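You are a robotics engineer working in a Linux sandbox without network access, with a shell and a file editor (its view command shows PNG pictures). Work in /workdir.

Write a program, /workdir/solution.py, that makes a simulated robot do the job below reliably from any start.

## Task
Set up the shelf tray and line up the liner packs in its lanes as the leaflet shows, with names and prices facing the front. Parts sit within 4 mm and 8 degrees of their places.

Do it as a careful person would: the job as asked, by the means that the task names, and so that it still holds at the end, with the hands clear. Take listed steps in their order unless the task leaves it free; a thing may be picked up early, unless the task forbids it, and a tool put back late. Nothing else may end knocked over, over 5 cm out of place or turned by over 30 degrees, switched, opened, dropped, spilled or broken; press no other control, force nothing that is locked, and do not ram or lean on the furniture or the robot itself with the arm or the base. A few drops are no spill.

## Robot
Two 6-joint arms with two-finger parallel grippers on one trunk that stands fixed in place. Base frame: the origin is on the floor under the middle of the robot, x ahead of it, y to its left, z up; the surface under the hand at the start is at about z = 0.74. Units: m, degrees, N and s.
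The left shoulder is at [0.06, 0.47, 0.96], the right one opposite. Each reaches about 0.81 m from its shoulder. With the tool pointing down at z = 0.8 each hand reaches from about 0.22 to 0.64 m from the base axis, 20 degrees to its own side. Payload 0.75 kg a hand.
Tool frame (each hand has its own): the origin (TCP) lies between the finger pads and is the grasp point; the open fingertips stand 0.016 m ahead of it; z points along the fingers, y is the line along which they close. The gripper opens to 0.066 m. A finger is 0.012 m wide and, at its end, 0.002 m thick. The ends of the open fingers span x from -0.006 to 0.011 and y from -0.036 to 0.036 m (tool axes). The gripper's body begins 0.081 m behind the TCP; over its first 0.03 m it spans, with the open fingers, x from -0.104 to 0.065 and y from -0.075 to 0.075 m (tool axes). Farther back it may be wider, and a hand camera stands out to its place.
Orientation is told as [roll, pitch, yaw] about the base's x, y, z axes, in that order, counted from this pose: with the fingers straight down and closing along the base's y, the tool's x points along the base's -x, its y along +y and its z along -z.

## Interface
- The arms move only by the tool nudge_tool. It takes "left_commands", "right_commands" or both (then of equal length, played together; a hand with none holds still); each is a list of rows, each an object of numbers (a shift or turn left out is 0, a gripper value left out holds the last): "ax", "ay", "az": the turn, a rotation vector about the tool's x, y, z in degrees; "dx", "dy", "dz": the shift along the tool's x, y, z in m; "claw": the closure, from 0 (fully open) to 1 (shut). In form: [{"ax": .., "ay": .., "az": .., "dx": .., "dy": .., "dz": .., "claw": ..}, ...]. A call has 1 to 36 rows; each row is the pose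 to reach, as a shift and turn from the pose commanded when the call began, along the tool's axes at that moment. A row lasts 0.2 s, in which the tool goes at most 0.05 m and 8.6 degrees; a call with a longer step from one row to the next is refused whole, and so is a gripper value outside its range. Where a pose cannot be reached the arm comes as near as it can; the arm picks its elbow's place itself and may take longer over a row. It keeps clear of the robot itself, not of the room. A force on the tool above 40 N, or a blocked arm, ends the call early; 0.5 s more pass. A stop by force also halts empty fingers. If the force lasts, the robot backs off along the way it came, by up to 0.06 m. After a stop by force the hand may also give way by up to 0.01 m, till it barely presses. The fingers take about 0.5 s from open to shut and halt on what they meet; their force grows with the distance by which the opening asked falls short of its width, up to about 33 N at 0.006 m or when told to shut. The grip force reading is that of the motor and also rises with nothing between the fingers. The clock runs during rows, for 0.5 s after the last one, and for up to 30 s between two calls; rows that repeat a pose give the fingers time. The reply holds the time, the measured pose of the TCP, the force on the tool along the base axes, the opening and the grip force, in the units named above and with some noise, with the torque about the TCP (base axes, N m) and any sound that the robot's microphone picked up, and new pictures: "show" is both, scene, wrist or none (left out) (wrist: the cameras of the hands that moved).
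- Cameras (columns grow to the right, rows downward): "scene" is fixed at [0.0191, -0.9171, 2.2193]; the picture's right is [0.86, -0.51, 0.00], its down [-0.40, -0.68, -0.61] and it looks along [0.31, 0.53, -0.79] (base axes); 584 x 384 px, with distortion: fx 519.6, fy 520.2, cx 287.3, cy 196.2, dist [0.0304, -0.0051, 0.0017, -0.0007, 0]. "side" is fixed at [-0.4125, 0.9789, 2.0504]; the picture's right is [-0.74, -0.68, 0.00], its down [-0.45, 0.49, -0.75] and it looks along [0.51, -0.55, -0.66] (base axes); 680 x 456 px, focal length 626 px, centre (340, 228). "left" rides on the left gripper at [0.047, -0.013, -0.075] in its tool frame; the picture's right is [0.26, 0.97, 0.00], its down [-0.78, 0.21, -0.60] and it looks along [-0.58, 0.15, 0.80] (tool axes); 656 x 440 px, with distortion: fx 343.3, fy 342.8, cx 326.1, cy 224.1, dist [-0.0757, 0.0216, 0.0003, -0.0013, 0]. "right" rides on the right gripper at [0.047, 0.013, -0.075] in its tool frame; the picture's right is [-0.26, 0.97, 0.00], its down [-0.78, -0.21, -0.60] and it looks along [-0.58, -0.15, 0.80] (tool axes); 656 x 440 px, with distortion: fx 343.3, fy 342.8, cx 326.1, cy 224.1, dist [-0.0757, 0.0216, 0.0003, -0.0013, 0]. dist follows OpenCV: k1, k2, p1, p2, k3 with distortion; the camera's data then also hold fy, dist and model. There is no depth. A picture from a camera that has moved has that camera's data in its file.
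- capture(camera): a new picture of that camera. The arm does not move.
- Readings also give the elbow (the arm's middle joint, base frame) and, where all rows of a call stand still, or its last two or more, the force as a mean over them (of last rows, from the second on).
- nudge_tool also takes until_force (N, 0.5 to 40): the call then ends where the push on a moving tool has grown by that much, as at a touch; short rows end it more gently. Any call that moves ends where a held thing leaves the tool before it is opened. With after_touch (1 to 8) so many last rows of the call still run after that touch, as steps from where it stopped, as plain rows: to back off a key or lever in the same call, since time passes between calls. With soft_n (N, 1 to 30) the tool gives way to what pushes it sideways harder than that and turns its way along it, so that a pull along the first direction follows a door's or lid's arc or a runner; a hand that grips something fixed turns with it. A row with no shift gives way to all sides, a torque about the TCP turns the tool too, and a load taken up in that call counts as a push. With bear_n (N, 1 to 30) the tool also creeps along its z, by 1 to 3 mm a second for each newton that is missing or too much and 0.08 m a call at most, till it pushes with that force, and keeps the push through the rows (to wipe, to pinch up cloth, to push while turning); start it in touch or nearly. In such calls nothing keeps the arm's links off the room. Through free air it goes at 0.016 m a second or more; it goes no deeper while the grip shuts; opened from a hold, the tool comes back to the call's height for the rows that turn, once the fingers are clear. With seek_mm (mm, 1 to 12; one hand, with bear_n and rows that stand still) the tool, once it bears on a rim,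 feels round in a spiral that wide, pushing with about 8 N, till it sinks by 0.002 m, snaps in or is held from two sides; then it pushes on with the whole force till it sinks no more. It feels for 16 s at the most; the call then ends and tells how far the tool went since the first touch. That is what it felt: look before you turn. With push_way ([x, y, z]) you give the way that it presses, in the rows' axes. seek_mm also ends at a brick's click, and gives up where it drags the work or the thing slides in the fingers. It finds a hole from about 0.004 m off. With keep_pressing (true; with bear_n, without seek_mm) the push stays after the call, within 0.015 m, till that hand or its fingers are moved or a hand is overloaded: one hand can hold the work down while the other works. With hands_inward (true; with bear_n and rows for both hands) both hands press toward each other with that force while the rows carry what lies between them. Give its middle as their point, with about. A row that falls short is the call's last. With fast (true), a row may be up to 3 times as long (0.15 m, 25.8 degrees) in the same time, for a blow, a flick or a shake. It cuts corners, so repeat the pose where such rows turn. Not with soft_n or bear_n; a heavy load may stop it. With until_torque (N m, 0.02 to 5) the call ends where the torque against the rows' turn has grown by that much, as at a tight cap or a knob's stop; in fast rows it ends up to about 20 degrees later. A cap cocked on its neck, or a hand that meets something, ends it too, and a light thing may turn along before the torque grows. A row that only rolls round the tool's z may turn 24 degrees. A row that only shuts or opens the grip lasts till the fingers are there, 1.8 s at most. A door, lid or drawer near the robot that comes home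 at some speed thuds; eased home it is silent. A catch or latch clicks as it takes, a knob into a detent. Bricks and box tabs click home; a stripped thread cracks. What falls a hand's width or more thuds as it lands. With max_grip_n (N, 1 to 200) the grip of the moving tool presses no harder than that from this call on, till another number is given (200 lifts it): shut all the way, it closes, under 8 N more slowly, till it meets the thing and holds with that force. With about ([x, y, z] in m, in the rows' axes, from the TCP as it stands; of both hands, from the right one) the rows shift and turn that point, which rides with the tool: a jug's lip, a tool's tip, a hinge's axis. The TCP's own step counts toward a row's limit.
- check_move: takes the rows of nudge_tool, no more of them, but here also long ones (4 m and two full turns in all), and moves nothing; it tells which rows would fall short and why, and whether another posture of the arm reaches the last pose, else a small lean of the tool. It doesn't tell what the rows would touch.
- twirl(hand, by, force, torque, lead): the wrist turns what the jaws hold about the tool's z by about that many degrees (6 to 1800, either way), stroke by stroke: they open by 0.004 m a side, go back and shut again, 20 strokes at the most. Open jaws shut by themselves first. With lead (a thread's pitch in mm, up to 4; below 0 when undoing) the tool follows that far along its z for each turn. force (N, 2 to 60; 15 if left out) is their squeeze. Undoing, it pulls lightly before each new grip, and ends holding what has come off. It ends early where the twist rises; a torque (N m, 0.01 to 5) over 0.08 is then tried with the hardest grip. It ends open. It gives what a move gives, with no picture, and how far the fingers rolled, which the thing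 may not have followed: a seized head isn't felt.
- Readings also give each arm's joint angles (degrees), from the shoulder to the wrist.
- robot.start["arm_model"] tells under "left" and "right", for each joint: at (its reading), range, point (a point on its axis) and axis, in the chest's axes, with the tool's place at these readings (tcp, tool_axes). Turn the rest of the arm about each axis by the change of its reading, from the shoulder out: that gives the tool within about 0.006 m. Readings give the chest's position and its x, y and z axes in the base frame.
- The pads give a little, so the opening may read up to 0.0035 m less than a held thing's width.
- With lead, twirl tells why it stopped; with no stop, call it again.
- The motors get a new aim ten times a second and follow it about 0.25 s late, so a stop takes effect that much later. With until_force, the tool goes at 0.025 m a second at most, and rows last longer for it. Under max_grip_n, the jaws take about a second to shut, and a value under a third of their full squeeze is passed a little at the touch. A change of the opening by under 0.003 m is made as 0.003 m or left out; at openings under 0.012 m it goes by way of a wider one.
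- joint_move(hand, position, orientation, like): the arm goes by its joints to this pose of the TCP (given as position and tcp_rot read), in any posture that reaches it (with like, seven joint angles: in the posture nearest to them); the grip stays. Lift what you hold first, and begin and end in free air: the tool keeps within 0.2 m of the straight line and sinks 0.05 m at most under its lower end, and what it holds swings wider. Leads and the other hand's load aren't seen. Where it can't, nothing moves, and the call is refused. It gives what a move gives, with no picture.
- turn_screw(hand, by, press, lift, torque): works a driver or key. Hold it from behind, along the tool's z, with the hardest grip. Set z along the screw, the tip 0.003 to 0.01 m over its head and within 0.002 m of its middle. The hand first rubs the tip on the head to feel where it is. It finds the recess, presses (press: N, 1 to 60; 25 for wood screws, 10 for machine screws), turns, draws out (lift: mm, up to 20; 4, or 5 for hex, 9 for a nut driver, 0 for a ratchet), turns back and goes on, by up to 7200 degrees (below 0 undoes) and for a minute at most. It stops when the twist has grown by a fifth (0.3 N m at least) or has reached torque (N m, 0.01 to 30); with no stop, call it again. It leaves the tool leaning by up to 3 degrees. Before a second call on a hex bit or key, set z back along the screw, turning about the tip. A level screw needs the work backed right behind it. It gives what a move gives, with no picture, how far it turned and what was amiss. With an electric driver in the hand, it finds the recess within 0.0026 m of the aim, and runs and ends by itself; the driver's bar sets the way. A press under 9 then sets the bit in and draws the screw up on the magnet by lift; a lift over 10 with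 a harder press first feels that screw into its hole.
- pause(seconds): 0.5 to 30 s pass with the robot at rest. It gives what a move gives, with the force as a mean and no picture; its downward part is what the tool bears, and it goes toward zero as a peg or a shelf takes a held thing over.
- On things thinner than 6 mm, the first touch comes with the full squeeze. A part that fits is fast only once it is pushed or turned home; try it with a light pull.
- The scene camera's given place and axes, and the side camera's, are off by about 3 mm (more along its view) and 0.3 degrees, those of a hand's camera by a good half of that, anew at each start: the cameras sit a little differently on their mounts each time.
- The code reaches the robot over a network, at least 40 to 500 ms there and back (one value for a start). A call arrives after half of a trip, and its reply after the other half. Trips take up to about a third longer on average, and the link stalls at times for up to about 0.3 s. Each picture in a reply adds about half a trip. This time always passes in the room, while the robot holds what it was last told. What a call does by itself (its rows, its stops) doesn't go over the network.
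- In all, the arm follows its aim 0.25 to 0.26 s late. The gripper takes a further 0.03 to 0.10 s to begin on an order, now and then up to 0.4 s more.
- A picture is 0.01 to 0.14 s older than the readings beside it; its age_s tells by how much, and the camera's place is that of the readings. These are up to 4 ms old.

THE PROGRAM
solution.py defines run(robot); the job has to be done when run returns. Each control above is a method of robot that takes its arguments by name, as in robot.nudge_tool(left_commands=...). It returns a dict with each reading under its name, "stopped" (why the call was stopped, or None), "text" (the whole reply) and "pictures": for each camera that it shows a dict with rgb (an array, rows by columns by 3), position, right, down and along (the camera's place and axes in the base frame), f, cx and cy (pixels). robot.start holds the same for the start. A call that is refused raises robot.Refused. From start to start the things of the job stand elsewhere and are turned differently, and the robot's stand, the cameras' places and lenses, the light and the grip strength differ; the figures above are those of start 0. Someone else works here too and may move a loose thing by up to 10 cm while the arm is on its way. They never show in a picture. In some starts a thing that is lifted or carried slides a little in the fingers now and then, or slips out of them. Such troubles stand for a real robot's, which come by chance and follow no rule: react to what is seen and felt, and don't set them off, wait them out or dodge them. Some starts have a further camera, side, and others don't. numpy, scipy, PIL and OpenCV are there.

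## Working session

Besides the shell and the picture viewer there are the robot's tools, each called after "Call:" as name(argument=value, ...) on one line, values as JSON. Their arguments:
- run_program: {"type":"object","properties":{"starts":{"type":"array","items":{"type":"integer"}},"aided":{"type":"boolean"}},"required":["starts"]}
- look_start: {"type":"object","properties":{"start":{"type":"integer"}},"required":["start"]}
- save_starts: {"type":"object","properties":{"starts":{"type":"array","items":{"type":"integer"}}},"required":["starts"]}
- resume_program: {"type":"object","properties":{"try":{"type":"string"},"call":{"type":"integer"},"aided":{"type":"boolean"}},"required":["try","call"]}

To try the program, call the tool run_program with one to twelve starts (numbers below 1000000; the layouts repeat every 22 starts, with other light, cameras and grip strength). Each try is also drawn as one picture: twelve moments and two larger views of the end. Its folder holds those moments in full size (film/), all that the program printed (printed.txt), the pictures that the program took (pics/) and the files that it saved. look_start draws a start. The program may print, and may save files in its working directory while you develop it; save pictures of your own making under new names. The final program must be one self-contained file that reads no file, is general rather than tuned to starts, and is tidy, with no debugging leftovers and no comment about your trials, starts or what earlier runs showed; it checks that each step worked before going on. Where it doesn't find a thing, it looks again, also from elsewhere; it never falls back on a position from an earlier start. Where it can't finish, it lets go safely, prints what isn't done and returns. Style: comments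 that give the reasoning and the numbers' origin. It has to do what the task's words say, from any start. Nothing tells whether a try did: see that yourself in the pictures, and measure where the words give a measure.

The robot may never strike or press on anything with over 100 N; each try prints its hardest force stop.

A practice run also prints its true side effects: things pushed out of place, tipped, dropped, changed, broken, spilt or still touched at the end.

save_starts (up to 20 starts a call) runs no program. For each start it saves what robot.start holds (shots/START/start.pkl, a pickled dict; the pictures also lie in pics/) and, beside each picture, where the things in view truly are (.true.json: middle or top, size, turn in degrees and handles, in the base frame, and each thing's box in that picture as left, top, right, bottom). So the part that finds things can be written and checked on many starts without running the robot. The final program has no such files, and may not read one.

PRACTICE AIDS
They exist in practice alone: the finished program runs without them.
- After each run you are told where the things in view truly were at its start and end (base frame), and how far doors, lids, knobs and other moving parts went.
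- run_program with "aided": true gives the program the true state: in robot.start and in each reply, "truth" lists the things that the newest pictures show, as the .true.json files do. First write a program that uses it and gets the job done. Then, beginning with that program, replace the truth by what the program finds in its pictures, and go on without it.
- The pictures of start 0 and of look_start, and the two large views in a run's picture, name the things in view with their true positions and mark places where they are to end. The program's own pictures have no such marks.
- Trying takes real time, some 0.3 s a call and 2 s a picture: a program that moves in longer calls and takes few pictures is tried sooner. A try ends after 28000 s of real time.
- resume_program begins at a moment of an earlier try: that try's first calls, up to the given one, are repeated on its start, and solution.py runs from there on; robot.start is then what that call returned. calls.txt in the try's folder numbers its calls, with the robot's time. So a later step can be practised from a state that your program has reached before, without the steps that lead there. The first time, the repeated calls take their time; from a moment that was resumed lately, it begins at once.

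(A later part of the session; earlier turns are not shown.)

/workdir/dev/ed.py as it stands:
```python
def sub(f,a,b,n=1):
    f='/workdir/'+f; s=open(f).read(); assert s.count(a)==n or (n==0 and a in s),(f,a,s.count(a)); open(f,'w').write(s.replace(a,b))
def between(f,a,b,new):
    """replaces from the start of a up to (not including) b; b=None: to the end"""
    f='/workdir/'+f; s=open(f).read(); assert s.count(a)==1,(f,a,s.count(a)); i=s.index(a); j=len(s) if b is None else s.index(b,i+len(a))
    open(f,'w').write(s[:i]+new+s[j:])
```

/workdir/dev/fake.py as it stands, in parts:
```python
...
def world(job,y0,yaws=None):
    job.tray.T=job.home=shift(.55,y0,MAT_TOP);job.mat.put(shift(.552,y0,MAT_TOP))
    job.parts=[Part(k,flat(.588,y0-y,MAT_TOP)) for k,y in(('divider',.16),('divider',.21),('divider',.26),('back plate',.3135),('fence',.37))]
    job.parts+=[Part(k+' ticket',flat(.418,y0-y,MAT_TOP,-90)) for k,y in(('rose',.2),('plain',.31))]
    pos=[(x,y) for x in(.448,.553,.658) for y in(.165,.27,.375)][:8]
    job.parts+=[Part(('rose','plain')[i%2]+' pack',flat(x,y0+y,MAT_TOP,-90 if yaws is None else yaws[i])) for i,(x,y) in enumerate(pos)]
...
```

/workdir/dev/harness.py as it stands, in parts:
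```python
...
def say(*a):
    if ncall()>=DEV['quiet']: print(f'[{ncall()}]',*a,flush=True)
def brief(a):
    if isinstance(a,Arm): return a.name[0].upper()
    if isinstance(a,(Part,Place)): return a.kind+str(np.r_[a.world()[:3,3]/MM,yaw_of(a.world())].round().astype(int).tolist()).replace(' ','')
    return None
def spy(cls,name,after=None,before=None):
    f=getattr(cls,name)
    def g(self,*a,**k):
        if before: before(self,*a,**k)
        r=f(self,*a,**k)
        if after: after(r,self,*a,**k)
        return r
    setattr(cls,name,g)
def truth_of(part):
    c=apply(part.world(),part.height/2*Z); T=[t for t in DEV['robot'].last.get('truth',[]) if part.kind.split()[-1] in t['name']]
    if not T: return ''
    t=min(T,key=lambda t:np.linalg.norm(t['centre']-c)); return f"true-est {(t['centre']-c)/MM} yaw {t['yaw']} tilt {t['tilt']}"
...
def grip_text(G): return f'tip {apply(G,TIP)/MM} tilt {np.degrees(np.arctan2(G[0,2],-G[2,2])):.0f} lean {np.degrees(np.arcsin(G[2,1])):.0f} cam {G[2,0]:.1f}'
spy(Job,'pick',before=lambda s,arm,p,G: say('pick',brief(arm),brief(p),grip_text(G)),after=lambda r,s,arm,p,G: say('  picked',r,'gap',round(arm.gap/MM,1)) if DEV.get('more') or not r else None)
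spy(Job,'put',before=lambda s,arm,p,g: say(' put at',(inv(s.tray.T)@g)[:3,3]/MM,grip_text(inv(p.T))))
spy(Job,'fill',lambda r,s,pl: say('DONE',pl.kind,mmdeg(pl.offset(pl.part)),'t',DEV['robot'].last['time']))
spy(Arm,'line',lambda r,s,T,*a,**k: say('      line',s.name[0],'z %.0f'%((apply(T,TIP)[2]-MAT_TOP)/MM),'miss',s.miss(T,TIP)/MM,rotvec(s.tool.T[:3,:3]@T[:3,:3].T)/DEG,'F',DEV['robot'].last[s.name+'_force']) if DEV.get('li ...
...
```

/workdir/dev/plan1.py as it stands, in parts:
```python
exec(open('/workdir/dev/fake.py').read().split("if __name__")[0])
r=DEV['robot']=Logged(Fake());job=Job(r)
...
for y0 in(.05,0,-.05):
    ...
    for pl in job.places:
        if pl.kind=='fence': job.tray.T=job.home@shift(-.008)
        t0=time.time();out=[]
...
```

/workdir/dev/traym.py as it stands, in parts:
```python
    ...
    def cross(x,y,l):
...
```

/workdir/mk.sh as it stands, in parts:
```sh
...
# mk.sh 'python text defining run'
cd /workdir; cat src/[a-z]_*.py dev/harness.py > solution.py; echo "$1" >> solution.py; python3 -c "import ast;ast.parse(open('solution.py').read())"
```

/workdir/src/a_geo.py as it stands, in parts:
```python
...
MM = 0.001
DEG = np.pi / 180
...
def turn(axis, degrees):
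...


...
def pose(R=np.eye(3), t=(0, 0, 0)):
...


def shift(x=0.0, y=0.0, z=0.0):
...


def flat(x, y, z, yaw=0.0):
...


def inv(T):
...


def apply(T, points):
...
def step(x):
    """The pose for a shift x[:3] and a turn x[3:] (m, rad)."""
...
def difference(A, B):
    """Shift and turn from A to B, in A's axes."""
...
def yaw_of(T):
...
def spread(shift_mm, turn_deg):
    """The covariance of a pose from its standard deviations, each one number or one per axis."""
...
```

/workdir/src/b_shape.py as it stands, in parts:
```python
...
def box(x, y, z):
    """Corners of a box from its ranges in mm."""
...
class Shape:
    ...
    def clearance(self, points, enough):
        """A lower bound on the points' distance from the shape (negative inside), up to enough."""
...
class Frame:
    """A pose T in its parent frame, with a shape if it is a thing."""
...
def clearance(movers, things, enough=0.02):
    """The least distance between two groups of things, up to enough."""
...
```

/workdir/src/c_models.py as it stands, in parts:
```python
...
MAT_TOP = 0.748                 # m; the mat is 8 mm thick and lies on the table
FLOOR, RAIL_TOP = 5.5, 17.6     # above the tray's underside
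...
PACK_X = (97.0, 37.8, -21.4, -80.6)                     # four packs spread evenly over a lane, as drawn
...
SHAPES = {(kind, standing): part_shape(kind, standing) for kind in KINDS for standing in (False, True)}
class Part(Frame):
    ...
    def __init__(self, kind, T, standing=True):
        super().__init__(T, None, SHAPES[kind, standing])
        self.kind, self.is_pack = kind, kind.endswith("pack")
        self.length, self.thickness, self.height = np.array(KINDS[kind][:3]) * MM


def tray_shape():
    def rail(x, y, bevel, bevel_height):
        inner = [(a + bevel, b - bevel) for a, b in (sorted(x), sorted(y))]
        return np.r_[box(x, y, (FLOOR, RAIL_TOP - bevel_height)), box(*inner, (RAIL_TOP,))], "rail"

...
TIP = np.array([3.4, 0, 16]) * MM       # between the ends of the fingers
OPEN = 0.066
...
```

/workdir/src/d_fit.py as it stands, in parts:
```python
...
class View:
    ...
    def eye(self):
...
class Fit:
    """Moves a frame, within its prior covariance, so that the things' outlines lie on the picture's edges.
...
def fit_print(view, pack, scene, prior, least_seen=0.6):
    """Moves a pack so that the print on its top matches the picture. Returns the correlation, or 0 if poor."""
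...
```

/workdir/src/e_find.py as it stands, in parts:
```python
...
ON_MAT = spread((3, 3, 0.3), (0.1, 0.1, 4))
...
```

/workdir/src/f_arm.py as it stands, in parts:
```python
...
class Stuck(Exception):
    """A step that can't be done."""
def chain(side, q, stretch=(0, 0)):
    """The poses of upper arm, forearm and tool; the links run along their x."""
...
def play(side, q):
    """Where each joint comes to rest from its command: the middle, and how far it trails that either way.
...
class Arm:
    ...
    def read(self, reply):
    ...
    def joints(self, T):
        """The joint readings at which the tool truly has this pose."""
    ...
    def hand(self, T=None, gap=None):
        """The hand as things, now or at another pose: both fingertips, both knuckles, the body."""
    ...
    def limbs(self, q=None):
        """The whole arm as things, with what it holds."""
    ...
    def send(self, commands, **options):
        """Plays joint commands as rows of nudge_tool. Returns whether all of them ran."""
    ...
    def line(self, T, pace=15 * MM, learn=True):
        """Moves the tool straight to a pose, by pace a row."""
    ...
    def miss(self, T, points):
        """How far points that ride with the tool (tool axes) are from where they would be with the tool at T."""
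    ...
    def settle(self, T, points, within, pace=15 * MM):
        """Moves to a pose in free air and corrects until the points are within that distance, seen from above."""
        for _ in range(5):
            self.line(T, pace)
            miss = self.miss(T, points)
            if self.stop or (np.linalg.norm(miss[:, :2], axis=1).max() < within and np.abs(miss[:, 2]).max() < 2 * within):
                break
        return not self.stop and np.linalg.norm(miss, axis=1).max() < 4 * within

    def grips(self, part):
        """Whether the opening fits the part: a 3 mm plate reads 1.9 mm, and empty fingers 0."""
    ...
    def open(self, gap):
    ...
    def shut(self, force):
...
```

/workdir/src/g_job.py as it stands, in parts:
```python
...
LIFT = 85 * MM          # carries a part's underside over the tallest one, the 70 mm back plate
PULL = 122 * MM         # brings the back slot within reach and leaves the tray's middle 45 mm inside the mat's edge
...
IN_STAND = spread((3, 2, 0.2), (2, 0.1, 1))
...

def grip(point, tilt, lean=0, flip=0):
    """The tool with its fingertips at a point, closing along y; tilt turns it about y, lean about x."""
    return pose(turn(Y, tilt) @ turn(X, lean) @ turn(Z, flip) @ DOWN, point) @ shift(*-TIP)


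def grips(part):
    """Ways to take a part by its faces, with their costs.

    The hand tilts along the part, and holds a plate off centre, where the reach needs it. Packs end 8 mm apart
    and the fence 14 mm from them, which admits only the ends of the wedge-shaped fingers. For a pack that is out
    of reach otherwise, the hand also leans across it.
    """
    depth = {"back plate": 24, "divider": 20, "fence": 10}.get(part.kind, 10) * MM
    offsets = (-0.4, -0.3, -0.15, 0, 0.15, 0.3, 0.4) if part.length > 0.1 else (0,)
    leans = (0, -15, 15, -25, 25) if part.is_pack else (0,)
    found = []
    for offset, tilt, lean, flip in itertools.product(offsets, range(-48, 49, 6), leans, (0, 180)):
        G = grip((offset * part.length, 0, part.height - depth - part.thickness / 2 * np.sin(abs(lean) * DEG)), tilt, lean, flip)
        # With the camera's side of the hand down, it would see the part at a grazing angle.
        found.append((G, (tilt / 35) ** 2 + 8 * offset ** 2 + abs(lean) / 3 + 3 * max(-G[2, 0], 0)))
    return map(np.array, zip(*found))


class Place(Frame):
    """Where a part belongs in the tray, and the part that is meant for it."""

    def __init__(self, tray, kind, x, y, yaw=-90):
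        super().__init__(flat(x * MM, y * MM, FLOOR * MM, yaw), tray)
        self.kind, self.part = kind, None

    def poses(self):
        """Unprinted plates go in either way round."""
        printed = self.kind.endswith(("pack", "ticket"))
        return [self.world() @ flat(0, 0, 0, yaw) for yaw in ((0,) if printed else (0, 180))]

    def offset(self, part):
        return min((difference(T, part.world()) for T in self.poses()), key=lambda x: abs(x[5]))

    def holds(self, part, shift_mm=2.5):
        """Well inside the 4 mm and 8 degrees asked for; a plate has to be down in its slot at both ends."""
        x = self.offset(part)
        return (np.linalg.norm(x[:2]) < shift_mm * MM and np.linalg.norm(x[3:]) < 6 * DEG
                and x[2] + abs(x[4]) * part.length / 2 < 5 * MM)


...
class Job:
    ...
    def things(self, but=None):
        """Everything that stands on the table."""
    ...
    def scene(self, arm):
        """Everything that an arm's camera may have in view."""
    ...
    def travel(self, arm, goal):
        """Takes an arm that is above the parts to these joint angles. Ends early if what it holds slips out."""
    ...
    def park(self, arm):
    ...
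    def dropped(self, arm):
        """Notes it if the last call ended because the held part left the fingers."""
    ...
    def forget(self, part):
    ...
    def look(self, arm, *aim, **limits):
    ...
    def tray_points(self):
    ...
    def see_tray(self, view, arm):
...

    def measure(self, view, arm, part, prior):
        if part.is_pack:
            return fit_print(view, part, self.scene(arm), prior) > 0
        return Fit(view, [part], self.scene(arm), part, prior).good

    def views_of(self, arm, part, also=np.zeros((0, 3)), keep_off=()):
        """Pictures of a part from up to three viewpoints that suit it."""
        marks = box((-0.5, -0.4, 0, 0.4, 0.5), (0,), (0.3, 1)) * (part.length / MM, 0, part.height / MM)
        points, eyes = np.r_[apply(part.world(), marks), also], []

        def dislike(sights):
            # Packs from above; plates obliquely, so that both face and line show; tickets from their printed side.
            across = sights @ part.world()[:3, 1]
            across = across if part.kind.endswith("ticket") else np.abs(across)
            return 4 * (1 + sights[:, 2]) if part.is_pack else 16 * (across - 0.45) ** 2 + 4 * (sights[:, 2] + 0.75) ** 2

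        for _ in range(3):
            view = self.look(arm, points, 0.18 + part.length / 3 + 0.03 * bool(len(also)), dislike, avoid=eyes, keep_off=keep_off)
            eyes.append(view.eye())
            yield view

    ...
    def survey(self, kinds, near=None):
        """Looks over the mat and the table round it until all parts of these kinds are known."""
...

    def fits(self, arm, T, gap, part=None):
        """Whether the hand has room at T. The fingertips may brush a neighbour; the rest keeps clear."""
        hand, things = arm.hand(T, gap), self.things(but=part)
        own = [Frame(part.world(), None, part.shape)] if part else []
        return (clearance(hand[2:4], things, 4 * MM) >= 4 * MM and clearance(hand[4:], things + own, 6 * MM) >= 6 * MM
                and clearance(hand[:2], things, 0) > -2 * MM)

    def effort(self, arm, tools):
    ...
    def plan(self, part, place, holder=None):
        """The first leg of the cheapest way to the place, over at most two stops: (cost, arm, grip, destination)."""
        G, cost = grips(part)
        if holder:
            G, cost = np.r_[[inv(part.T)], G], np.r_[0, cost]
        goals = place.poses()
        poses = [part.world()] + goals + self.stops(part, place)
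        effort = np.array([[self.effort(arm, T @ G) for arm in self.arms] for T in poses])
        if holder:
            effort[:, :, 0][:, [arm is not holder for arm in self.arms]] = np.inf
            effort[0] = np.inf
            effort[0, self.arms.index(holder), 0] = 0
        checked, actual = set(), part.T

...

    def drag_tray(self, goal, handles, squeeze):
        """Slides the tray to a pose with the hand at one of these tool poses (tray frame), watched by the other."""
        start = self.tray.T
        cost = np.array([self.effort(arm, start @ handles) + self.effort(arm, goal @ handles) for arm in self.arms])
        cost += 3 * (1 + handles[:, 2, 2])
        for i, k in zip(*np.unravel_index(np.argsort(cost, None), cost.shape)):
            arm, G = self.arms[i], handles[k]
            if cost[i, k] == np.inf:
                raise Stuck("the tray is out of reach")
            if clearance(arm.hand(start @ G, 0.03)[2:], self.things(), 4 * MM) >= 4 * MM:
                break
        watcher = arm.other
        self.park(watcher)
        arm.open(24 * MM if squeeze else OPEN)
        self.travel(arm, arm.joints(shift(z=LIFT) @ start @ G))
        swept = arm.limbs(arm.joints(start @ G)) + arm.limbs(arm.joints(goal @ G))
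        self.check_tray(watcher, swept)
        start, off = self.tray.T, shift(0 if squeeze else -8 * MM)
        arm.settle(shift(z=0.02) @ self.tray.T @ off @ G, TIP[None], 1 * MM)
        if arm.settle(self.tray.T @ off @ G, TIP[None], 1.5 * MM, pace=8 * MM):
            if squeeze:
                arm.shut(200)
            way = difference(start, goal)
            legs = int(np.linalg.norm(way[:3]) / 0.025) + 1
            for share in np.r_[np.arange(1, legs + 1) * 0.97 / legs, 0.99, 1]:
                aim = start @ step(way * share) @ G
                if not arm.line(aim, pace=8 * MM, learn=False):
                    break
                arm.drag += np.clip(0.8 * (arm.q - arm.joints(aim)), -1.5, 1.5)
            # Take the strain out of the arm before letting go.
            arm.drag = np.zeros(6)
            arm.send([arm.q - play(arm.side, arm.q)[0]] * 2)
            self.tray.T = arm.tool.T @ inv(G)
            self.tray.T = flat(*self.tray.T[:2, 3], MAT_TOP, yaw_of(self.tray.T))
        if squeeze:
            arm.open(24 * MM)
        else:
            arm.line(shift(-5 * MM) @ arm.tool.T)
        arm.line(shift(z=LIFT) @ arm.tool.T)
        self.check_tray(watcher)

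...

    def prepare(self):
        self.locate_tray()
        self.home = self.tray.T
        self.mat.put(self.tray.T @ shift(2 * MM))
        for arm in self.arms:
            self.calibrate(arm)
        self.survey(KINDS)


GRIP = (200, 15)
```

```bash
cd /workdir && cat > /tmp/e.py <<'E'
exec(open('/workdir/dev/ed.py').read())
f='src/g_job.py'
between(f,'def grips(part):','class Place(Frame)','''def grips(part, shallow=False):
    """Ways to take a part by its faces, with their costs.

    The hand tilts along the part, and holds a plate off centre, where the reach needs it. For a pack that is out
    of reach otherwise, the hand also leans across it.
    """
    depth = SHALLOW if shallow else DEPTHS.get(part.kind, 20 * MM)
    offsets = (-0.4, -0.3, -0.15, 0, 0.15, 0.3, 0.4) if part.length > 0.1 else (0,)
    leans = (0, -15, 15, -25, 25) if part.is_pack and not shallow else (0,)
    found = []
    for offset, tilt, lean, flip in itertools.product(offsets, range(-48, 49, 6), leans, (0, 180)):
        G = grip((offset * part.length, 0, part.height - depth - part.thickness / 2 * np.sin(abs(lean) * DEG)), tilt, lean, flip)
        # With the camera's side of the hand down, it would see the part at a grazing angle.
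        found.append((G, (tilt / 35) ** 2 + 8 * offset ** 2 + abs(lean) / 3 + 3 * max(-G[2, 0], 0)))
    return map(np.array, zip(*found))


''')
sub(f,'''

def grip(point,''','''# How far the fingers reach down a part: 20 mm as a rule, so that it stays in them if it slides a little. They are
# wedges, 2 mm thick plus 0.44 of the depth, and have 8 mm between packs, 14 behind the fence and 12 behind a ticket.
DEPTHS = {"back plate": 24 * MM, "fence": 10 * MM, "plain ticket": 14 * MM, "rose ticket": 14 * MM}
SHALLOW = 9 * MM
FIRM, GENTLE = 200, 15      # N: the full squeeze for plates; less for the soft packs


def grip(point,''')
sub(f,'''        self.kind, self.part = kind, None

''','''        self.kind, self.part = kind, None
        # A pack is set down ahead of its place, where the fingers have room, but 4 mm short of the fence's rail.
        self.ahead = min(12, x - PACK_X[-1] + 6) * MM * kind.endswith("pack")

''')
sub(f,'''    def poses(self):
        """Unprinted plates go in either way round."""
        printed = self.kind.endswith(("pack", "ticket"))
        return [self.world() @ flat(0, 0, 0, yaw) for yaw in ((0,) if printed else (0, 180))]
''','''    def poses(self, ahead=0):
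        """Unprinted plates go in either way round."""
        printed = self.kind.endswith(("pack", "ticket"))
        return [self.world() @ flat(0, -ahead, 0, yaw) for yaw in ((0,) if printed else (0, 180))]
''')
sub(f,'goals = place.poses()','goals = place.poses(place.ahead)')
between(f,'    def measure(self, view, arm, part, prior):','    def views_of','''    def base_under(self, T):
        return self.tray if np.abs(apply(inv(self.tray.T), T[:3, 3])[:2] / (0.146, 0.102)).max() < 1 else self.mat

    def measure(self, view, arm, part, prior):
        if not part.is_pack:
            return Fit(view, [part], self.scene(arm), part, prior).good
        if part is not arm.held:        # one picture tells little of height and tilt, so their errors mustn't add up
            T = part.world()
            part.put(flat(*T[:2, 3], MAT_TOP + FLOOR * MM * (self.base_under(T) is self.tray), yaw_of(T)), part.parent)
        return fit_print(view, part, self.scene(arm), prior) > 0

''')
between(f,'    def drag_tray(self','    def prepare(self)','''    def drag_tray(self, goal, handles, squeeze):
        """Slides the tray to a pose with the hand at one of these tool poses (tray frame), watched by the other."""
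        start = self.tray.T
        cost = np.array([self.effort(arm, start @ handles) + self.effort(arm, goal @ handles) for arm in self.arms])
        cost += 3 * (1 + handles[:, 2, 2])
        for i, k in zip(*np.unravel_index(np.argsort(cost, None), cost.shape)):
            arm, G = self.arms[i], handles[k]
            if cost[i, k] == np.inf:
                raise Stuck("the tray is out of reach")
            if clearance(arm.hand(start @ G, 0.03)[2:], self.things(), 4 * MM) >= 4 * MM:
                break
        self.park(arm.other)
        arm.open(24 * MM if squeeze else OPEN)
        self.travel(arm, arm.joints(shift(z=LIFT) @ start @ G))
        swept = arm.limbs(arm.joints(start @ G)) + arm.limbs(arm.joints(goal @ G))
        self.check_tray(arm.other, swept)
        beside = self.tray.T @ shift(0 if squeeze else -8 * MM) @ G
        arm.settle(shift(z=0.02) @ beside, TIP[None], 1 * MM)
        if arm.settle(beside, TIP[None], 1.5 * MM, pace=8 * MM):
            if squeeze:
                arm.shut(FIRM)
            # The pushing hand can't take back an overshoot, so it covers ever less of what is left, with a look between.
            for short in (0, 0) if squeeze else (0.06, 0.025, 0.01, 0.004, 0.0015, 0.0005, 0.0005):
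                if np.linalg.norm(difference(self.tray.T, goal)[:2]) > short + (4 * MM if squeeze else 0.5 * MM):
                    if not self.drag(arm, goal @ shift(-short), G):
                        break
                    self.check_tray(arm.other, swept, again=True)
                    G = inv(self.tray.T) @ arm.tool.T
                    G[2, 3] = handles[k][2, 3]
            # Take the strain out of the arm before letting go.
            arm.drag = np.zeros(6)
            arm.send([arm.q - play(arm.side, arm.q)[0]] * 2)
        if squeeze:
            arm.open(24 * MM)
        else:
            arm.line(shift(-5 * MM) @ arm.tool.T)
        arm.line(shift(z=LIFT) @ arm.tool.T)
        self.check_tray(arm.other, swept, again=True)

    def drag(self, arm, goal, G):
        """Leads the tray with the tool at G in it. Its friction holds the soft joints back, which is made up for."""
        start, way = self.tray.T, difference(self.tray.T, goal)
        legs = int(np.linalg.norm(way[:3]) / 0.025) + 1
        for share in np.arange(1, legs + 1) / legs:
            aim = start @ step(way * share) @ G
            if not arm.line(aim, pace=8 * MM, learn=False):
                break
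            arm.drag += np.clip(0.7 * (arm.q - arm.joints(aim)), -1.5, 1.5)
        T = arm.tool.T @ inv(G)
        self.tray.T = flat(*T[:2, 3], MAT_TOP, yaw_of(T))
        return not arm.stop

    def check_tray(self, arm, keep_off=(), again=False):
        """Measures the tray from up to three viewpoints; again, first from where the camera is."""
        eyes = []
        for k in range(-again, 3):
            view = arm.view() if k < 0 else self.look(arm, self.tray_points(), 0.27, lambda s: 3 * (1 + s[:, 2]),
                                                      avoid=eyes, keep_off=keep_off)
            if self.see_tray(view, arm):
                return
            eyes.append(view.eye())
        raise Stuck("the tray isn't to be seen")

    def pull_tray(self):
        """No hand reaches the back slot where the tray stands, so it is drawn nearer by the middle divider's rails."""
        goal = self.home @ shift(-PULL)
        handles = np.array([grip((-0.1, 0, 9 * MM), tilt, 0, flip) for tilt in (-22, -28) for flip in (0, 180)])
        for _ in range(3):
            if np.abs(difference(goal, self.tray.T) / (0.008, 0.012, 1, 1, 1, 5 * DEG)).max() < 1:
                return
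            self.drag_tray(goal, handles, squeeze=True)
        raise Stuck("the tray doesn't come nearer")

    def push_tray(self):
        """Both open fingertips against the front rails push the tray back to where it stood, without turning it."""
        handles = np.array([grip((-0.149, 0, 6 * MM), tilt, 0, flip) for tilt in (-8, -12, -16, -20) for flip in (0, 180)])
        for _ in range(4):
            if difference(self.home, self.tray.T)[0] > -2 * MM:
                return
            self.drag_tray(self.home, handles, squeeze=False)
        raise Stuck("the tray doesn't go back")

    # ------------------------------------------------------------ moving a part

    def grasp(self, arm, part, G):
        """Closes the fingers on a part. Returns whether it is between them; if not, the hand is up again."""
        self.park(arm.other)
        if arm.claw:
            arm.open(OPEN)
        # Someone may have moved it meanwhile. From over the grip, the camera sees a pack well but a plate edge on.
        planned = part.world()
        if part.is_pack:
            self.travel(arm, arm.joints(shift(z=LIFT) @ planned @ G))
        views = itertools.chain([arm.view()] if part.is_pack else [], self.views_of(arm, part))
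        if not any(self.measure(view, arm, part, ON_MAT if part.is_pack else IN_STAND) for view in views):
            self.forget(part)
            self.survey([part.kind], near=planned[:3, 3] + 0.035 * Z)
            return False
        T = part.world() @ G
        self.travel(arm, arm.joints(shift(z=LIFT) @ T))
        gaps = (OPEN, 62 * MM, 58 * MM, 54 * MM) if part.is_pack else (24 * MM, 14 * MM, 8 * MM)
        gap = next((gap for gap in gaps if self.fits(arm, T, gap, part, room=1.5 * MM)), gaps[-1])
        arm.open(gap)
        there = arm.settle(shift(z=part.height - apply(G, TIP)[2] + 10 * MM) @ T, TIP[None], 1 * MM)
        if there and part.is_pack:
            there = self.measure(arm.view(), arm, part, ON_MAT) and np.linalg.norm(difference(T, part.world() @ G)[:3]) < 5 * MM
        there = there and arm.settle(T, TIP[None], 1 * MM, pace=8 * MM)
        held = inv(arm.tool.T) @ part.world()
        if there:
            arm.shut(GENTLE if part.is_pack else FIRM)
        if not (there and arm.grips(part)):
            arm.open(gap)
            arm.line(shift(z=LIFT) @ T)
            return False
        # The fingers centre the part and turn its faces square to them.
        square = shift(*TIP) @ pose(turn(np.cross(held[:3, 1], Y * np.sign(held[1, 1])), 1 / DEG)) @ shift(*-TIP) @ held
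        square[1, 3] = 0
        part.T, part.parent, part.shape, arm.held = square, arm.tool, SHAPES[part.kind, False], part
        return True

    def lift(self, arm):
        """Returns whether the part still hangs in the hand."""
        T = arm.tool.T
        if arm.line(shift(z=0.02) @ T, pace=6 * MM, learn=False):
            arm.line(shift(z=LIFT) @ T)
        return not self.dropped(arm)

    def watch(self, arm, part, goal):
        """The other hand's camera measures the tray, and a held plate against it. Returns whether it did."""
        watcher, low = arm.other, arm.limbs(arm.joints(goal @ inv(part.T)))[:7]
        if part.is_pack:
            return self.check_tray(watcher, low)
        return any(self.see_tray(view, watcher) and self.measure_held(view, watcher, part)
                   for view in self.views_of(watcher, part, self.tray_points()[::2], low))

    def measure_held(self, view, arm, part):
        """A held part can slide along the fingers and swing about the line between them, but little else."""
        if part.is_pack:        # its print tells where its top is, but hardly how it is tilted
            return self.measure(view, arm, part, spread((2, 0.05, 2), 0.02))
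        pivot = Frame(pose(part.T[:3, :3], TIP - 4 * MM * Z), part.parent)
        x, y, z = apply(inv(pivot.T), part.T[:3, 3])
        lever = np.eye(6)
        lever[:3, 3:] = [[0, z, -y], [-z, 0, x], [y, -x, 0]]
        priors = [spread((slide, 0.9, slide), (1.2, swing, 0.5)) for slide, swing in ((2, 2), (6, 10))]
        return any(self.measure(view, arm, part, lever @ prior @ lever.T) for prior in priors)

    def put(self, arm, part, goal):
        """Sets the held part down at a pose in the tray or on the mat, and lets go."""
        base = self.base_under(goal)
        goal = Frame(inv(base.world()) @ goal, base)

        def tool(height):
            return shift(z=height) @ goal.world() @ inv(part.T)

        self.travel(arm, arm.joints(tool(LIFT)))
        for attempt in range(4):
            if arm.held is None:
                return
            if part.is_pack:
                view = arm.view()
                if base is self.tray and not attempt and not self.see_tray(view, arm):
                    self.watch(arm, part, goal.world())
                self.measure_held(view, arm, part)
                if not attempt:
                    arm.settle(tool(0.07), part.ends(), 1.5 * MM)
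            else:
                arm.line(tool(0.035))
                self.watch(arm, part, goal.world())
            if not arm.settle(tool(0.017), part.ends(), 0.7 * MM, pace=8 * MM) and self.dropped(arm):
                return
            end = 4 * MM if part.kind == "fence" else -1.5 * MM
            arm.line(tool(end), pace=4 * MM, learn=False)
            if self.dropped(arm):
                return
            if arm.miss(tool(max(end, 0)), part.ends())[:, 2].max() < 6.5 * MM:
                break
            arm.line(tool(0.02))
        self.release(arm, part, goal.world())

    def release(self, arm, part, T):
        """Lets go of a part that should now stand at T, and looks where it does."""
        arm.open(part.thickness + (3 * MM if part.is_pack or part.kind in DEPTHS and part.height < 0.05 else 10 * MM))
        arm.held = None
        part.put(T, self.tray if self.base_under(T) is self.tray else None)
        arm.line(shift(z=0.024) @ arm.tool.T, pace=5 * MM, learn=False)
        arm.line(shift(z=LIFT - 0.024) @ arm.tool.T)
        seer, prior = (arm, ON_MAT) if part.is_pack else (arm.other, spread((2, 1, 3), (3, 2, 0.5)))
        if part.is_pack:
            arm.open(OPEN)
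        for view in itertools.chain([seer.view()], self.views_of(seer, part)):
            self.see_tray(view, seer)
            if self.measure(view, seer, part, prior):
                return
        self.forget(part)

    def slide(self, part, place):
        """Shifts a pack the last millimetres, held by its top only: a deeper finger has no room behind it."""
        G, cost = grips(part, shallow=True)
        cost = np.array([cost + self.effort(arm, part.world() @ G) + self.effort(arm, place.world() @ G) for arm in self.arms])
        i, k = np.unravel_index(cost.argmin(), cost.shape)
        if cost[i, k] == np.inf:
            raise Stuck(f"the {part.kind} is out of reach")
        if self.grasp(self.arms[i], part, G[k]):
            self.arms[i].settle(shift(z=1 * MM) @ place.world() @ inv(part.T), part.ends(), 0.7 * MM, pace=4 * MM)
            self.release(self.arms[i], part, part.world())

    def carry(self, place):
        """Takes the part that is meant for a place, or else the handiest one, a leg of its way there."""
        taken = [p.part for p in self.places]
        if not any(p.kind == place.kind and p not in taken for p in self.parts) and not place.part:
            self.survey([place.kind], near=place.world()[:3, 3])
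        choice = [place.part] if place.part else [p for p in self.parts if p.kind == place.kind and p not in taken]
        if not choice:
            raise Stuck(f"no {place.kind} is to be seen")
        (cost, arm, G, _), part = min(((self.plan(p, place), p) for p in choice), key=lambda option: option[0][0])
        if cost == np.inf:
            raise Stuck(f"the {place.kind} is out of reach")
        origin, place.part = part.world(), part
        if self.grasp(arm, part, G) and self.lift(arm):
            if part.is_pack:
                self.measure_held(arm.view(), arm, part)
            cost, _, _, goal = self.plan(part, place, holder=arm)
            self.put(arm, part, goal if cost < np.inf else origin)

    def fill(self, place):
        """Brings a part to its place and sees that it sits there."""
        for _ in range(10):
            if place.part and place.holds(place.part):
                return
            if place.part and place.part.is_pack and place.holds(place.part, 25, 15):
                self.slide(place.part, place)
            else:
                self.carry(place)
        raise Stuck(f"the {place.kind} doesn't come to sit in its place")

''')
sub(f,'''

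GRIP = (200, 15)
''','')
sub(f,'def holds(self, part, shift_mm=2.5):','def holds(self, part, shift_mm=2.5, turn_deg=6):')
sub(f,'< 6 * DEG','< turn_deg * DEG')
sub(f,'''    def fits(self, arm, T, gap, part=None):
        """Whether the hand has room at T. The fingertips may brush a neighbour; the rest keeps clear."""
''','''    def fits(self, arm, T, gap, part=None, room=-2 * MM):
        """Whether the hand fits in at T. The fingertips need this room, or may brush a neighbour; the rest keeps clear."""
''')
sub(f,'clearance(hand[:2], things, 0) > -2 * MM','clearance(hand[:2], things, 2 * MM) > room')
sub('src/c_models.py','''KINDS[kind][:3]) * MM

''','''KINDS[kind][:3]) * MM

    def ends(self):
        """The ends of its underside, in its parent's frame."""
        return apply(self.T, box((-0.5, 0.5), (0,), (0,)) * self.length / MM)

''')
sub('src/f_arm.py','''            if self.stop or (np''','''            blocked = self.stop or miss[:, 2].max() > 9 * MM       # free moves end up to 6 mm high
            if blocked or (np''')
h='dev/harness.py'
sub(h,"spy(Job,'pick',before=lambda s,arm,p,G: say('pick',","spy(Job,'grasp',before=lambda s,arm,p,G: say('grasp',")
sub(h,"spy(Job,'fill',","spy(Job,'release',lambda r,s,arm,p,T: say('  released',brief(p),truth_of(p) if p in s.parts else 'LOST'))\nspy(Job,'fill',")
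E
python3 /tmp/e.py; ./mk.sh '
def main(r):
    job=Job(r); job.prepare(); save_cal(job); job.pull_tray()
    for place in job.places:
        if place.kind=="fence": job.push_tray()
        job.fill(place)
def run(robot): dev_run(robot,main,draw=save_fit,bad=1)'; python3 dev/plan1.py | cut -c1-230 | head -18; cat dev/fake.py
```

```text
y0 0.05
0.0 back plate[588,-264,748,0] 8.2 R tip [-76.8   0.   46. ] tilt 48 lean 0  q3 41 |
0.2 divider[588,-210,748,0] 7.9 R tip [-36.8   0.   22. ] tilt 0 lean 0 q3 51 |  0.7 L tip [-36.8   0.   22. ] tilt 24 lean -0 q3 49 |
0.0 divider[588,-110,748,0] 1.0 R tip [-36.8   0.   22. ] tilt 30 lean -0 q3 48 |
0.0 divider[588,-160,748,0] 0.3 R tip [ 0.  0. 22.] tilt 18 lean -0 q3 55 |
0.1 plain pack[448,320,748,-90] 0.2 L tip [ 0.  0. 39.] tilt 12 lean -0 q3 49 |  0.3 L tip [ 0.  0. 39.] tilt 18 lean -0 q3 56 |  0.3 L tip [ 0.  0. 39.] tilt 18 lean -0 q3 56 |  0.3 L tip [ 0.  0. 39.] tilt 18 lean -0 q3 56 |
0.7 plain pack[553,215,748,-90] 5.0 L tip [ 0.   0.  32.4] tilt 0 lean 15 q3 72 |  8.3 L tip [ 0.   0.  28.2] tilt 0 lean 25 q3 81 |  8.3 L tip [ 0.   0.  28.2] tilt 0 lean 25 q3 81 |  8.3 L tip [ 0.   0.  28.2] tilt 0 lean 25 q3 
0.7 plain pack[553,425,748,-90] 5.0 L tip [ 0.   0.  32.4] tilt 0 lean 15 q3 85 |  8.3 L tip [ 0.   0.  28.2] tilt 0 lean 25 q3 92 |  8.3 L tip [ 0.   0.  28.2] tilt 0 lean 25 q3 92 |  8.3 L tip [ 0.   0.  28.2] tilt 0 lean 25 q3 
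1.3 plain pack[658,320,748,-90] 20.5 L tip [ 0.   0.  32.4] tilt 0 lean 15 q3 48 |  8.3 L tip [ 0.   0.  28.2] tilt 0 lean 25 q3 73 | NONE plain pack[341,94,753,-90]
0.2 rose pack[448,215,748,-90] 3.4 L tip [ 0.  0. 39.] tilt 30 lean 0  q3 39 |  1.5 R tip [ 0.  0. 39.] tilt -36 lean 0 q3 47 |  1.5 R tip [ 0.  0. 39.] tilt -36 lean 0 q3 47 |  1.5 R tip [ 0.  0. 39.] tilt -36 lean 0 q3 47 |
0.7 rose pack[553,320,748,-90] 5.2 L tip [ 0.   0.  32.4] tilt 6 lean -15 q3 53 |  8.3 L tip [ 0.   0.  28.2] tilt 0 lean 25 q3 53 |  8.3 L tip [ 0.   0.  28.2] tilt 0 lean 25 q3 53 |  8.3 L tip [ 0.   0.  28.2] tilt 0 lean 25 q3 
0.7 rose pack[448,425,748,-90] 5.4 L tip [ 0.   0.  32.4] tilt -6 lean 15 q3 48 |  8.3 L tip [ 0.   0.  28.2] tilt 0 lean 25 q3 67 |  8.3 L tip [ 0.   0.  28.2] tilt 0 lean 25 q3 67 |  8.3 L tip [ 0.   0.  28.2] tilt 0 lean 25 q3 
0.7 rose pack[658,215,748,-90] 8.5 L tip [ 0.   0.  28.2] tilt 0 lean 25 q3 47 | NONE rose pack[341,6,753,-90]
0.1 NONE fence[588,-320,748,0]
0.0 plain ticket[418,-260,748,-90] 7.2 R tip [ 0.  0. 22.] tilt -12 lean 0 q3 56 |  0.0 L tip [ 0.  0. 22.] tilt 6 lean -0 q3 51 |
0.0 rose ticket[418,-150,748,-90] 0.1 R tip [ 0.  0. 22.] tilt -12 lean 0 q3 56 |
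y0 0
0.0 back plate[588,-314,748,0] 5.3 R tip [-76.8   0.   46. ] tilt 42 lean -0 q3 52 |
"""A kinematic stand-in for smoke tests: no pictures worth anything."""
import pickle,sys,time
exec(open('/workdir/solution.py').read())
class Fake:
    Refused=type('Refused',(Exception,),{})
    def __init__(s):
        s.start=pickle.load(open('/workdir/shots/0/start.pkl','rb'));s.r=dict(s.start)
        s.T={h:pose(Rotation.from_euler('xyz',s.r[h+'_tcp_rot'],degrees=True).as_matrix()@DOWN,s.r[h+'_position']) for h in('left','right')}
    def out(s,cam=None):
        for h,T in s.T.items(): s.r[h+'_position']=T[:3,3].tolist();s.r[h+'_tcp_rot']=Rotation.from_matrix(T[:3,:3]@DOWN).as_euler('xyz',degrees=True).tolist()
        return dict(s.r,stopped=None,text='',pictures={cam:s.start['pictures'][cam]} if cam else {})
    def joint_move(s,hand,position,orientation,like): s.T[hand]=pose(Rotation.from_euler('xyz',orientation,degrees=True).as_matrix()@DOWN,position);return s.out()
    def capture(s,camera): return s.out(camera)
    def nudge_tool(s,**k):
        for h in s.T:
            if h+'_commands' in k:
                r=k[h+'_commands'][-1];s.T[h]=s.T[h]@step(np.array([r[a] for a in('dx','dy','dz','ax','ay','az')])*(1,1,1,DEG,DEG,DEG));s.r[h+'_finger_gap']=.066*(1-r['claw'])
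        return s.out()
def world(job,y0,yaws=None):
    job.tray.T=job.home=shift(.55,y0,MAT_TOP);job.mat.put(shift(.552,y0,MAT_TOP))
    job.parts=[Part(k,flat(.588,y0-y,MAT_TOP)) for k,y in(('divider',.16),('divider',.21),('divider',.26),('back plate',.3135),('fence',.37))]
    job.parts+=[Part(k+' ticket',flat(.418,y0-y,MAT_TOP,-90)) for k,y in(('rose',.2),('plain',.31))]
    pos=[(x,y) for x in(.448,.553,.658) for y in(.165,.27,.375)][:8]
    job.parts+=[Part(('rose','plain')[i%2]+' pack',flat(x,y0+y,MAT_TOP,-90 if yaws is None else yaws[i])) for i,(x,y) in enumerate(pos)]
if __name__=='__main__':
    r=DEV['robot']=Logged(Fake());job=Job(r)
    for a in job.arms: a.jump(job.rest(a))
    import kin
    q=np.array([20,30,70,25,50,-40.]);print(chain(-1,q)[2][:3,3]/MM,kin.fk('right',q)[0]/MM,solve(-1,chain(-1,q)[2]))
    exec(open('/workdir/dev/arm0.py').read().split('class Arm')[0].replace('def play','def kin_play'),kin.__dict__);print(np.array(play(-1,q))*10,np.array(kin.kin_play('right',q))*10)
    print((SIGHTS@AIM)[[0,1,12,60]]*10)
    for y0 in(.05,0,-.05):
        world(job,y0,np.random.default_rng(1).uniform(-180,180,8) if y0==0 else None);job.tray.T=job.home@shift(-PULL);print('y0',y0)
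        for pl in job.places: pl.part=None
        for pl in job.places:
            if pl.kind=='fence': job.tray.T=job.home
            t0=time.time();out=[]
            for hop in range(4):
                taken=[p.part for p in job.places]
                ch=[pl.part] if pl.part else [p for p in job.parts if p.kind==pl.kind and p not in taken]
                (c,arm,G,dest),p=min(((job.plan(p,pl),p) for p in ch),key=lambda o:o[0][0])
                if c==np.inf: out.append('NONE '+brief(p));break
                out.append(f'{brief(p) if not hop else ""} {c:.1f} {brief(arm)} {grip_text(G)[:-8]}');pl.part=p;p.put(dest,job.tray)
                if pl.holds(p):break
            print(round(time.time()-t0,1),*out)
```

```bash
cd /workdir && sed -i 's/if pl.holds(p):break/if pl.holds(p,25):\n                p.put(min(pl.poses(),key=lambda T:abs(difference(T,p.world())[5])),job.tray);break/; s/job.home@shift(-.008)/job.home/' dev/plan1.py && python3 dev/plan1.py | cut -c1-230
```

```text
y0 0.05
0.0 back plate[588,-264,748,0] 8.2 R tip [-76.8   0.   46. ] tilt 48 lean 0  q3 41 |
0.1 divider[588,-210,748,0] 7.9 R tip [-36.8   0.   22. ] tilt 0 lean 0 q3 51 |  0.7 L tip [-36.8   0.   22. ] tilt 24 lean -0 q3 49 |
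0.0 divider[588,-110,748,0] 1.0 R tip [-36.8   0.   22. ] tilt 30 lean -0 q3 48 |
0.0 divider[588,-160,748,0] 0.3 R tip [ 0.  0. 22.] tilt 18 lean -0 q3 55 |
0.1 plain pack[448,320,748,-90] 0.2 L tip [ 0.  0. 39.] tilt 12 lean -0 q3 49 |
0.1 plain pack[553,425,748,-90] 0.0 L tip [ 0.  0. 39.] tilt 0 lean 0 q3 55 |
0.0 plain pack[553,215,748,-90] 0.0 L tip [ 0.  0. 39.] tilt 0 lean 0 q3 52 |
0.0 plain pack[658,320,748,-90] 5.1 L tip [ 0.   0.  32.4] tilt 0 lean 15 q3 48 |
0.1 rose pack[448,215,748,-90] 3.4 L tip [ 0.  0. 39.] tilt 30 lean 0  q3 39 |
0.1 rose pack[448,425,748,-90] 0.3 L tip [ 0.  0. 39.] tilt 18 lean -0 q3 51 |
0.1 rose pack[553,320,748,-90] 0.0 L tip [ 0.  0. 39.] tilt 6 lean -0 q3 53 |
0.1 rose pack[658,215,748,-90] 7.0 L tip [ 0.   0.  32.4] tilt 18 lean -14 q3 43 |
0.1 fence[588,-320,748,0] 2.6 R tip [-57.6   0.   28. ] tilt 6 lean -0 q3 43 |
0.0 plain ticket[418,-260,748,-90] 7.2 R tip [ 0.  0. 22.] tilt -12 lean 0 q3 53 |  0.1 L tip [ 0.  0. 22.] tilt 12 lean -0 q3 58 |
0.0 rose ticket[418,-150,748,-90] 0.1 R tip [ 0.  0. 22.] tilt -12 lean 0 q3 53 |
y0 0
0.0 back plate[588,-314,748,0] 5.3 R tip [-76.8   0.   46. ] tilt 42 lean -0 q3 52 |
0.1 divider[588,-160,748,0] 3.3 R tip [-98.   0.  22.] tilt 36 lean -0 q3 43 |
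0.0 divider[588,-210,748,0] 0.4 R tip [ 0.  0. 22.] tilt 18 lean -0 q3 51 |
0.0 divider[588,-260,748,0] 0.2 R tip [-36.8   0.   22. ] tilt 0 lean 0 q3 62 |
0.1 plain pack[448,270,748,162] 0.6 L tip [ 0.  0. 39.] tilt 24 lean -0 q3 48 |
0.1 plain pack[553,375,748,-28] 0.7 L tip [ 0.  0. 39.] tilt 12 lean 0  q3 54 |
0.0 plain pack[553,165,748,162] 0.6 L tip [ 0.  0. 39.] tilt -6 lean 0  q3 48 |
0.0 plain pack[658,270,748,-33] 1.4 L tip [ 0.  0. 39.] tilt 30 lean -0 q3 68 |
0.3 rose pack[448,165,748,4] 7.8 L tip [ 0.  0. 39.] tilt 12 lean -0 q3 52 |  0.6 R tip [ 0.  0. 39.] tilt -24 lean 0 q3 48 |
0.1 rose pack[448,375,748,-128] 0.8 L tip [ 0.  0. 39.] tilt 30 lean -0 q3 49 |
0.1 rose pack[553,270,748,-68] 0.3 L tip [ 0.  0. 39.] tilt 18 lean -0 q3 51 |
0.1 rose pack[658,165,748,118] 8.5 L tip [ 0.  0. 39.] tilt -36 lean 0 q3 47 |  0.3 L tip [ 0.  0. 39.] tilt 12 lean -0 q3 57 |
0.0 fence[588,-370,748,0] 0.6 R tip [-28.8   0.   28. ] tilt 6 lean 0  q3 49 |
0.0 plain ticket[418,-310,748,-90] 0.5 R tip [ 0.  0. 22.] tilt -18 lean 0 q3 47 |
0.0 rose ticket[418,-200,748,-90] 0.0 R tip [ 0.  0. 22.] tilt 0 lean 0 q3 55 |
y0 -0.05
0.0 back plate[588,-364,748,0] 3.1 R tip [-76.8   0.   46. ] tilt 24 lean -0 q3 46 |
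0.1 divider[588,-210,748,0] 0.7 R tip [-36.8   0.   22. ] tilt 24 lean -0 q3 49 |
0.0 divider[588,-310,748,0] 0.1 R tip [ 0.  0. 22.] tilt 0 lean 0 q3 49 |
0.0 divider[588,-260,748,0] 0.2 R tip [-36.8   0.   22. ] tilt 0 lean 0 q3 62 |
0.1 plain pack[553,115,748,-90] 5.6 L tip [ 0.   0.  32.4] tilt 18 lean -14 q3 45 |
0.1 plain pack[448,220,748,-90] 0.5 L tip [ 0.  0. 39.] tilt 24 lean -0 q3 55 |
0.0 plain pack[553,325,748,-90] 0.1 L tip [ 0.  0. 39.] tilt 12 lean -0 q3 57 |
0.0 plain pack[658,220,748,-90] 6.9 L tip [ 0.   0.  32.4] tilt 18 lean 14  q3 43 |
0.3 rose pack[448,115,748,-90] 7.7 L tip [ 0.  0. 39.] tilt 24 lean -0 q3 51 |  0.2 R tip [ 0.  0. 39.] tilt -12 lean 0 q3 49 |
0.3 rose pack[448,325,748,-90] 7.5 L tip [ 0.  0. 39.] tilt 24 lean -0 q3 51 |  0.0 R tip [ 0.  0. 39.] tilt 0 lean 0 q3 55 |
0.2 rose pack[553,220,748,-90] 0.8 L tip [ 0.  0. 39.] tilt 30 lean -0 q3 49 |
0.1 rose pack[658,115,748,-90] 11.0 L tip [ 0.   0.  28.2] tilt 24 lean 23  q3 42 |
0.0 fence[588,-420,748,0] 0.2 R tip [-28.8   0.   28. ] tilt 0 lean 0 q3 59 |
0.0 plain ticket[418,-360,748,-90] 0.1 R tip [ 0.  0. 22.] tilt -12 lean 0 q3 58 |
0.0 rose ticket[418,-250,748,-90] 0.0 R tip [ 0.  0. 22.] tilt 0 lean 0 q3 71 |
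```

Call:
run_program(starts=[0], aided=true)

```text
start 0: the program ran to its end; ended at 2235 s after 927 calls; force stops 1, the hardest at 40 N; side effects: none; picture: runs/019_start0/film.png
truly, at the start (base frame, m): lane divider middle [0.588, -0.11, 0.769], turned -90.0 degrees; lane divider middle [0.588, -0.16, 0.769], turned -90.0 degrees; lane divider middle [0.588, -0.21, 0.769], turned -90.0 degrees; tall back plate middle [0.588, -0.263, 0.783], turned 0.0 degrees; low front fence middle [0.588, -0.32, 0.767], turned 0.0 degrees; plain liner pack middle [0.641, 0.423, 0.778], turned -109.0 degrees; plain liner pack middle [0.658, 0.215, 0.778], turned -86.0 degrees; plain liner pack middle [0.553, 0.32, 0.778], turned -90.0 degrees; plain liner pack middle [0.434, 0.328, 0.778], turned 33.0 degrees; price ticket middle [0.418, -0.26, 0.766], turned -90.0 degrees; rose liner pack middle [0.658, 0.32, 0.778], turned -96.0 degrees; rose liner pack middle [0.553, 0.425, 0.778], turned -92.0 degrees; rose liner pack middle [0.553, 0.215, 0.778], turned -91.0 degrees; rose liner pack middle [0.448, 0.215, 0.778], turned -96.0 degrees; price ticket middle [0.418, -0.15, 0.766], turned -90.0 degrees; shelf tray middle [0.55, 0.05, 0.757], turned -90.0 degrees
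truly, at the end (base frame, m): lane divider middle [0.556, 0.051, 0.775], turned -90.0 degrees; lane divider middle [0.557, 0.138, 0.775], turned -90.0 degrees; lane divider middle [0.556, -0.037, 0.775], turned -90.0 degrees; tall back plate middle [0.689, 0.05, 0.789], turned 90.0 degrees; low front fence middle [0.429, 0.05, 0.773], turned 90.0 degrees; plain liner pack middle [0.528, 0.096, 0.784], turned -90.0 degrees; plain liner pack middle [0.469, 0.096, 0.784], turned -90.0 degrees; plain liner pack middle [0.645, 0.095, 0.784], turned -90.0 degrees; plain liner pack middle [0.585, 0.096, 0.784], turned -90.0 degrees; price ticket middle [0.413, 0.095, 0.772], turned -90.0 degrees; rose liner pack middle [0.471, 0.011, 0.784], turned -86.0 degrees; rose liner pack middle [0.531, 0.007, 0.784], turned -87.0 degrees; rose liner pack middle [0.644, 0.008, 0.784], turned -91.0 degrees; rose liner pack middle [0.585, 0.007, 0.784], turned -90.0 degrees; price ticket middle [0.413, 0.008, 0.772], turned -90.0 degrees; shelf tray middle [0.549, 0.051, 0.757], turned -90.0 degrees
ip [-0.5 -0.1 31.3] tilt 0 lean 0 cam -0.0
[745]    measure l False rose pack[334,11,838,-90] held true-est [ 8.3 -4.2 -1.9] yaw -89.0 tilt 13
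[753]   released rose pack[331,11,754,-89] true-est [ 9.6 -4.7  0.9] yaw -89.0 tilt 0
[753] grasp L rose pack[331,11,754,-89] tip [ 0.  0. 50.] tilt 0 lean 0 cam 0.0
[764]   picked False gap 66.1
[764] grasp L rose pack[332,11,753,-89] tip [ 0.  0. 50.] tilt 0 lean 0 cam 0.0
[783]     fit tray BAD 0.62 n=64 moved [-0.1  0.3  0.  -0.  -0.   0.1] sd [0.2 0.2 0.4 0.1 0.1 0.1]
[783]     fit tray BAD 0.65 n=68 moved [-0.1  0.3  0.  -0.  -0.   0.1] sd [0.2 0.2 0.3 0.1 0.1 0.1]
[783]     fit tray BAD 0.46 n=53 moved [ 5.6 -3.6  0.1 -0.   0.  -1.6] sd [0.2 0.2 0.4 0.1 0.1 0.1]
[783]   released rose pack[339,13,753,-90] true-est [ 9.6 -4.9  1.1] yaw -89.0 tilt 0
[783] DONE rose pack [-1.2  0.3 -0.4 -0.1  0.2 -0.1] t 1859.0
[787]     fit tray BAD 0.31 n=40 moved [ 0.1 -0.6 -0.1  0.  -0.   0.1] sd [0.4 0.3 0.4 0.1 0.1 0.1]
  !! call 800 stopped: stopped in row 4 (left hand): the force on the tool passed its limit at 40 N (the readings are from after the stop); the commanded pose is now the measured one
[804] tray off goal by [-10.1  -2.2   0.1   0.    0.   -0.3]
[827] tray off goal by [-1.3 -2.1 -0.2  0.  -0.  -0.3]
[827] grasp R fence[579,-314,748,0] tip [-57.6   0.   28. ] tilt 12 lean -0 cam 0.2
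[838]  put at [-122.     0.     5.5] tip [-57.4  -0.   28.1] tilt 12 lean 0 cam 0.2
[853]   released fence[418,58,754,90] true-est [ 9.8 -7.6 -0.1] yaw 90.0 tilt 0
[853] DONE fence [-0.2 -0.3  0.6 -0.3 -0.  -0.1] t 2035.4
[853] grasp R plain ticket[408,-256,748,-90] tip [ 0.  0. 22.] tilt -12 lean 0 cam 0.2
[864]  put at [-136.8  -44.2    5.5] tip [ 0.5  0.  22.1] tilt -12 lean -0 cam 0.2
[878]   released plain ticket[403,13,754,-90] true-est [ 9.9 -6.3  0.4] yaw -90.0 tilt 4
[878] grasp L plain ticket[403,13,754,-90] tip [ 0.  0. 22.] tilt 6 lean -0 cam 0.1
[889]  put at [-136.8   44.2    5.5] tip [-0.5 -0.  21.5] tilt 6 lean -0 cam 0.1
[902]   released plain ticket[403,101,753,-90] true-est [10.3 -6.1  0.6] yaw -90.0 tilt 0
[902] DONE plain ticket [ 0.1  0.2  0.1  0.   0.2 -0.1] t 2166.6
[902] grasp R rose ticket[408,-146,748,-90] tip [ 0.  0. 22.] tilt -12 lean 0 cam 0.2
[916]  put at [-136.8  -44.2    5.5] tip [ 0.2 -0.  22.1] tilt -12 lean 0 cam 0.2
[927]   released rose ticket[403,13,753,-90] true-est [ 9.7 -5.3  0.7] yaw -90.0 tilt 0
[927] DONE rose ticket [-0.1  0.  -0.1 -0.8 -0.1 -0. ] t 2234.3
calls 927 time 2234.3 cpu 67
```

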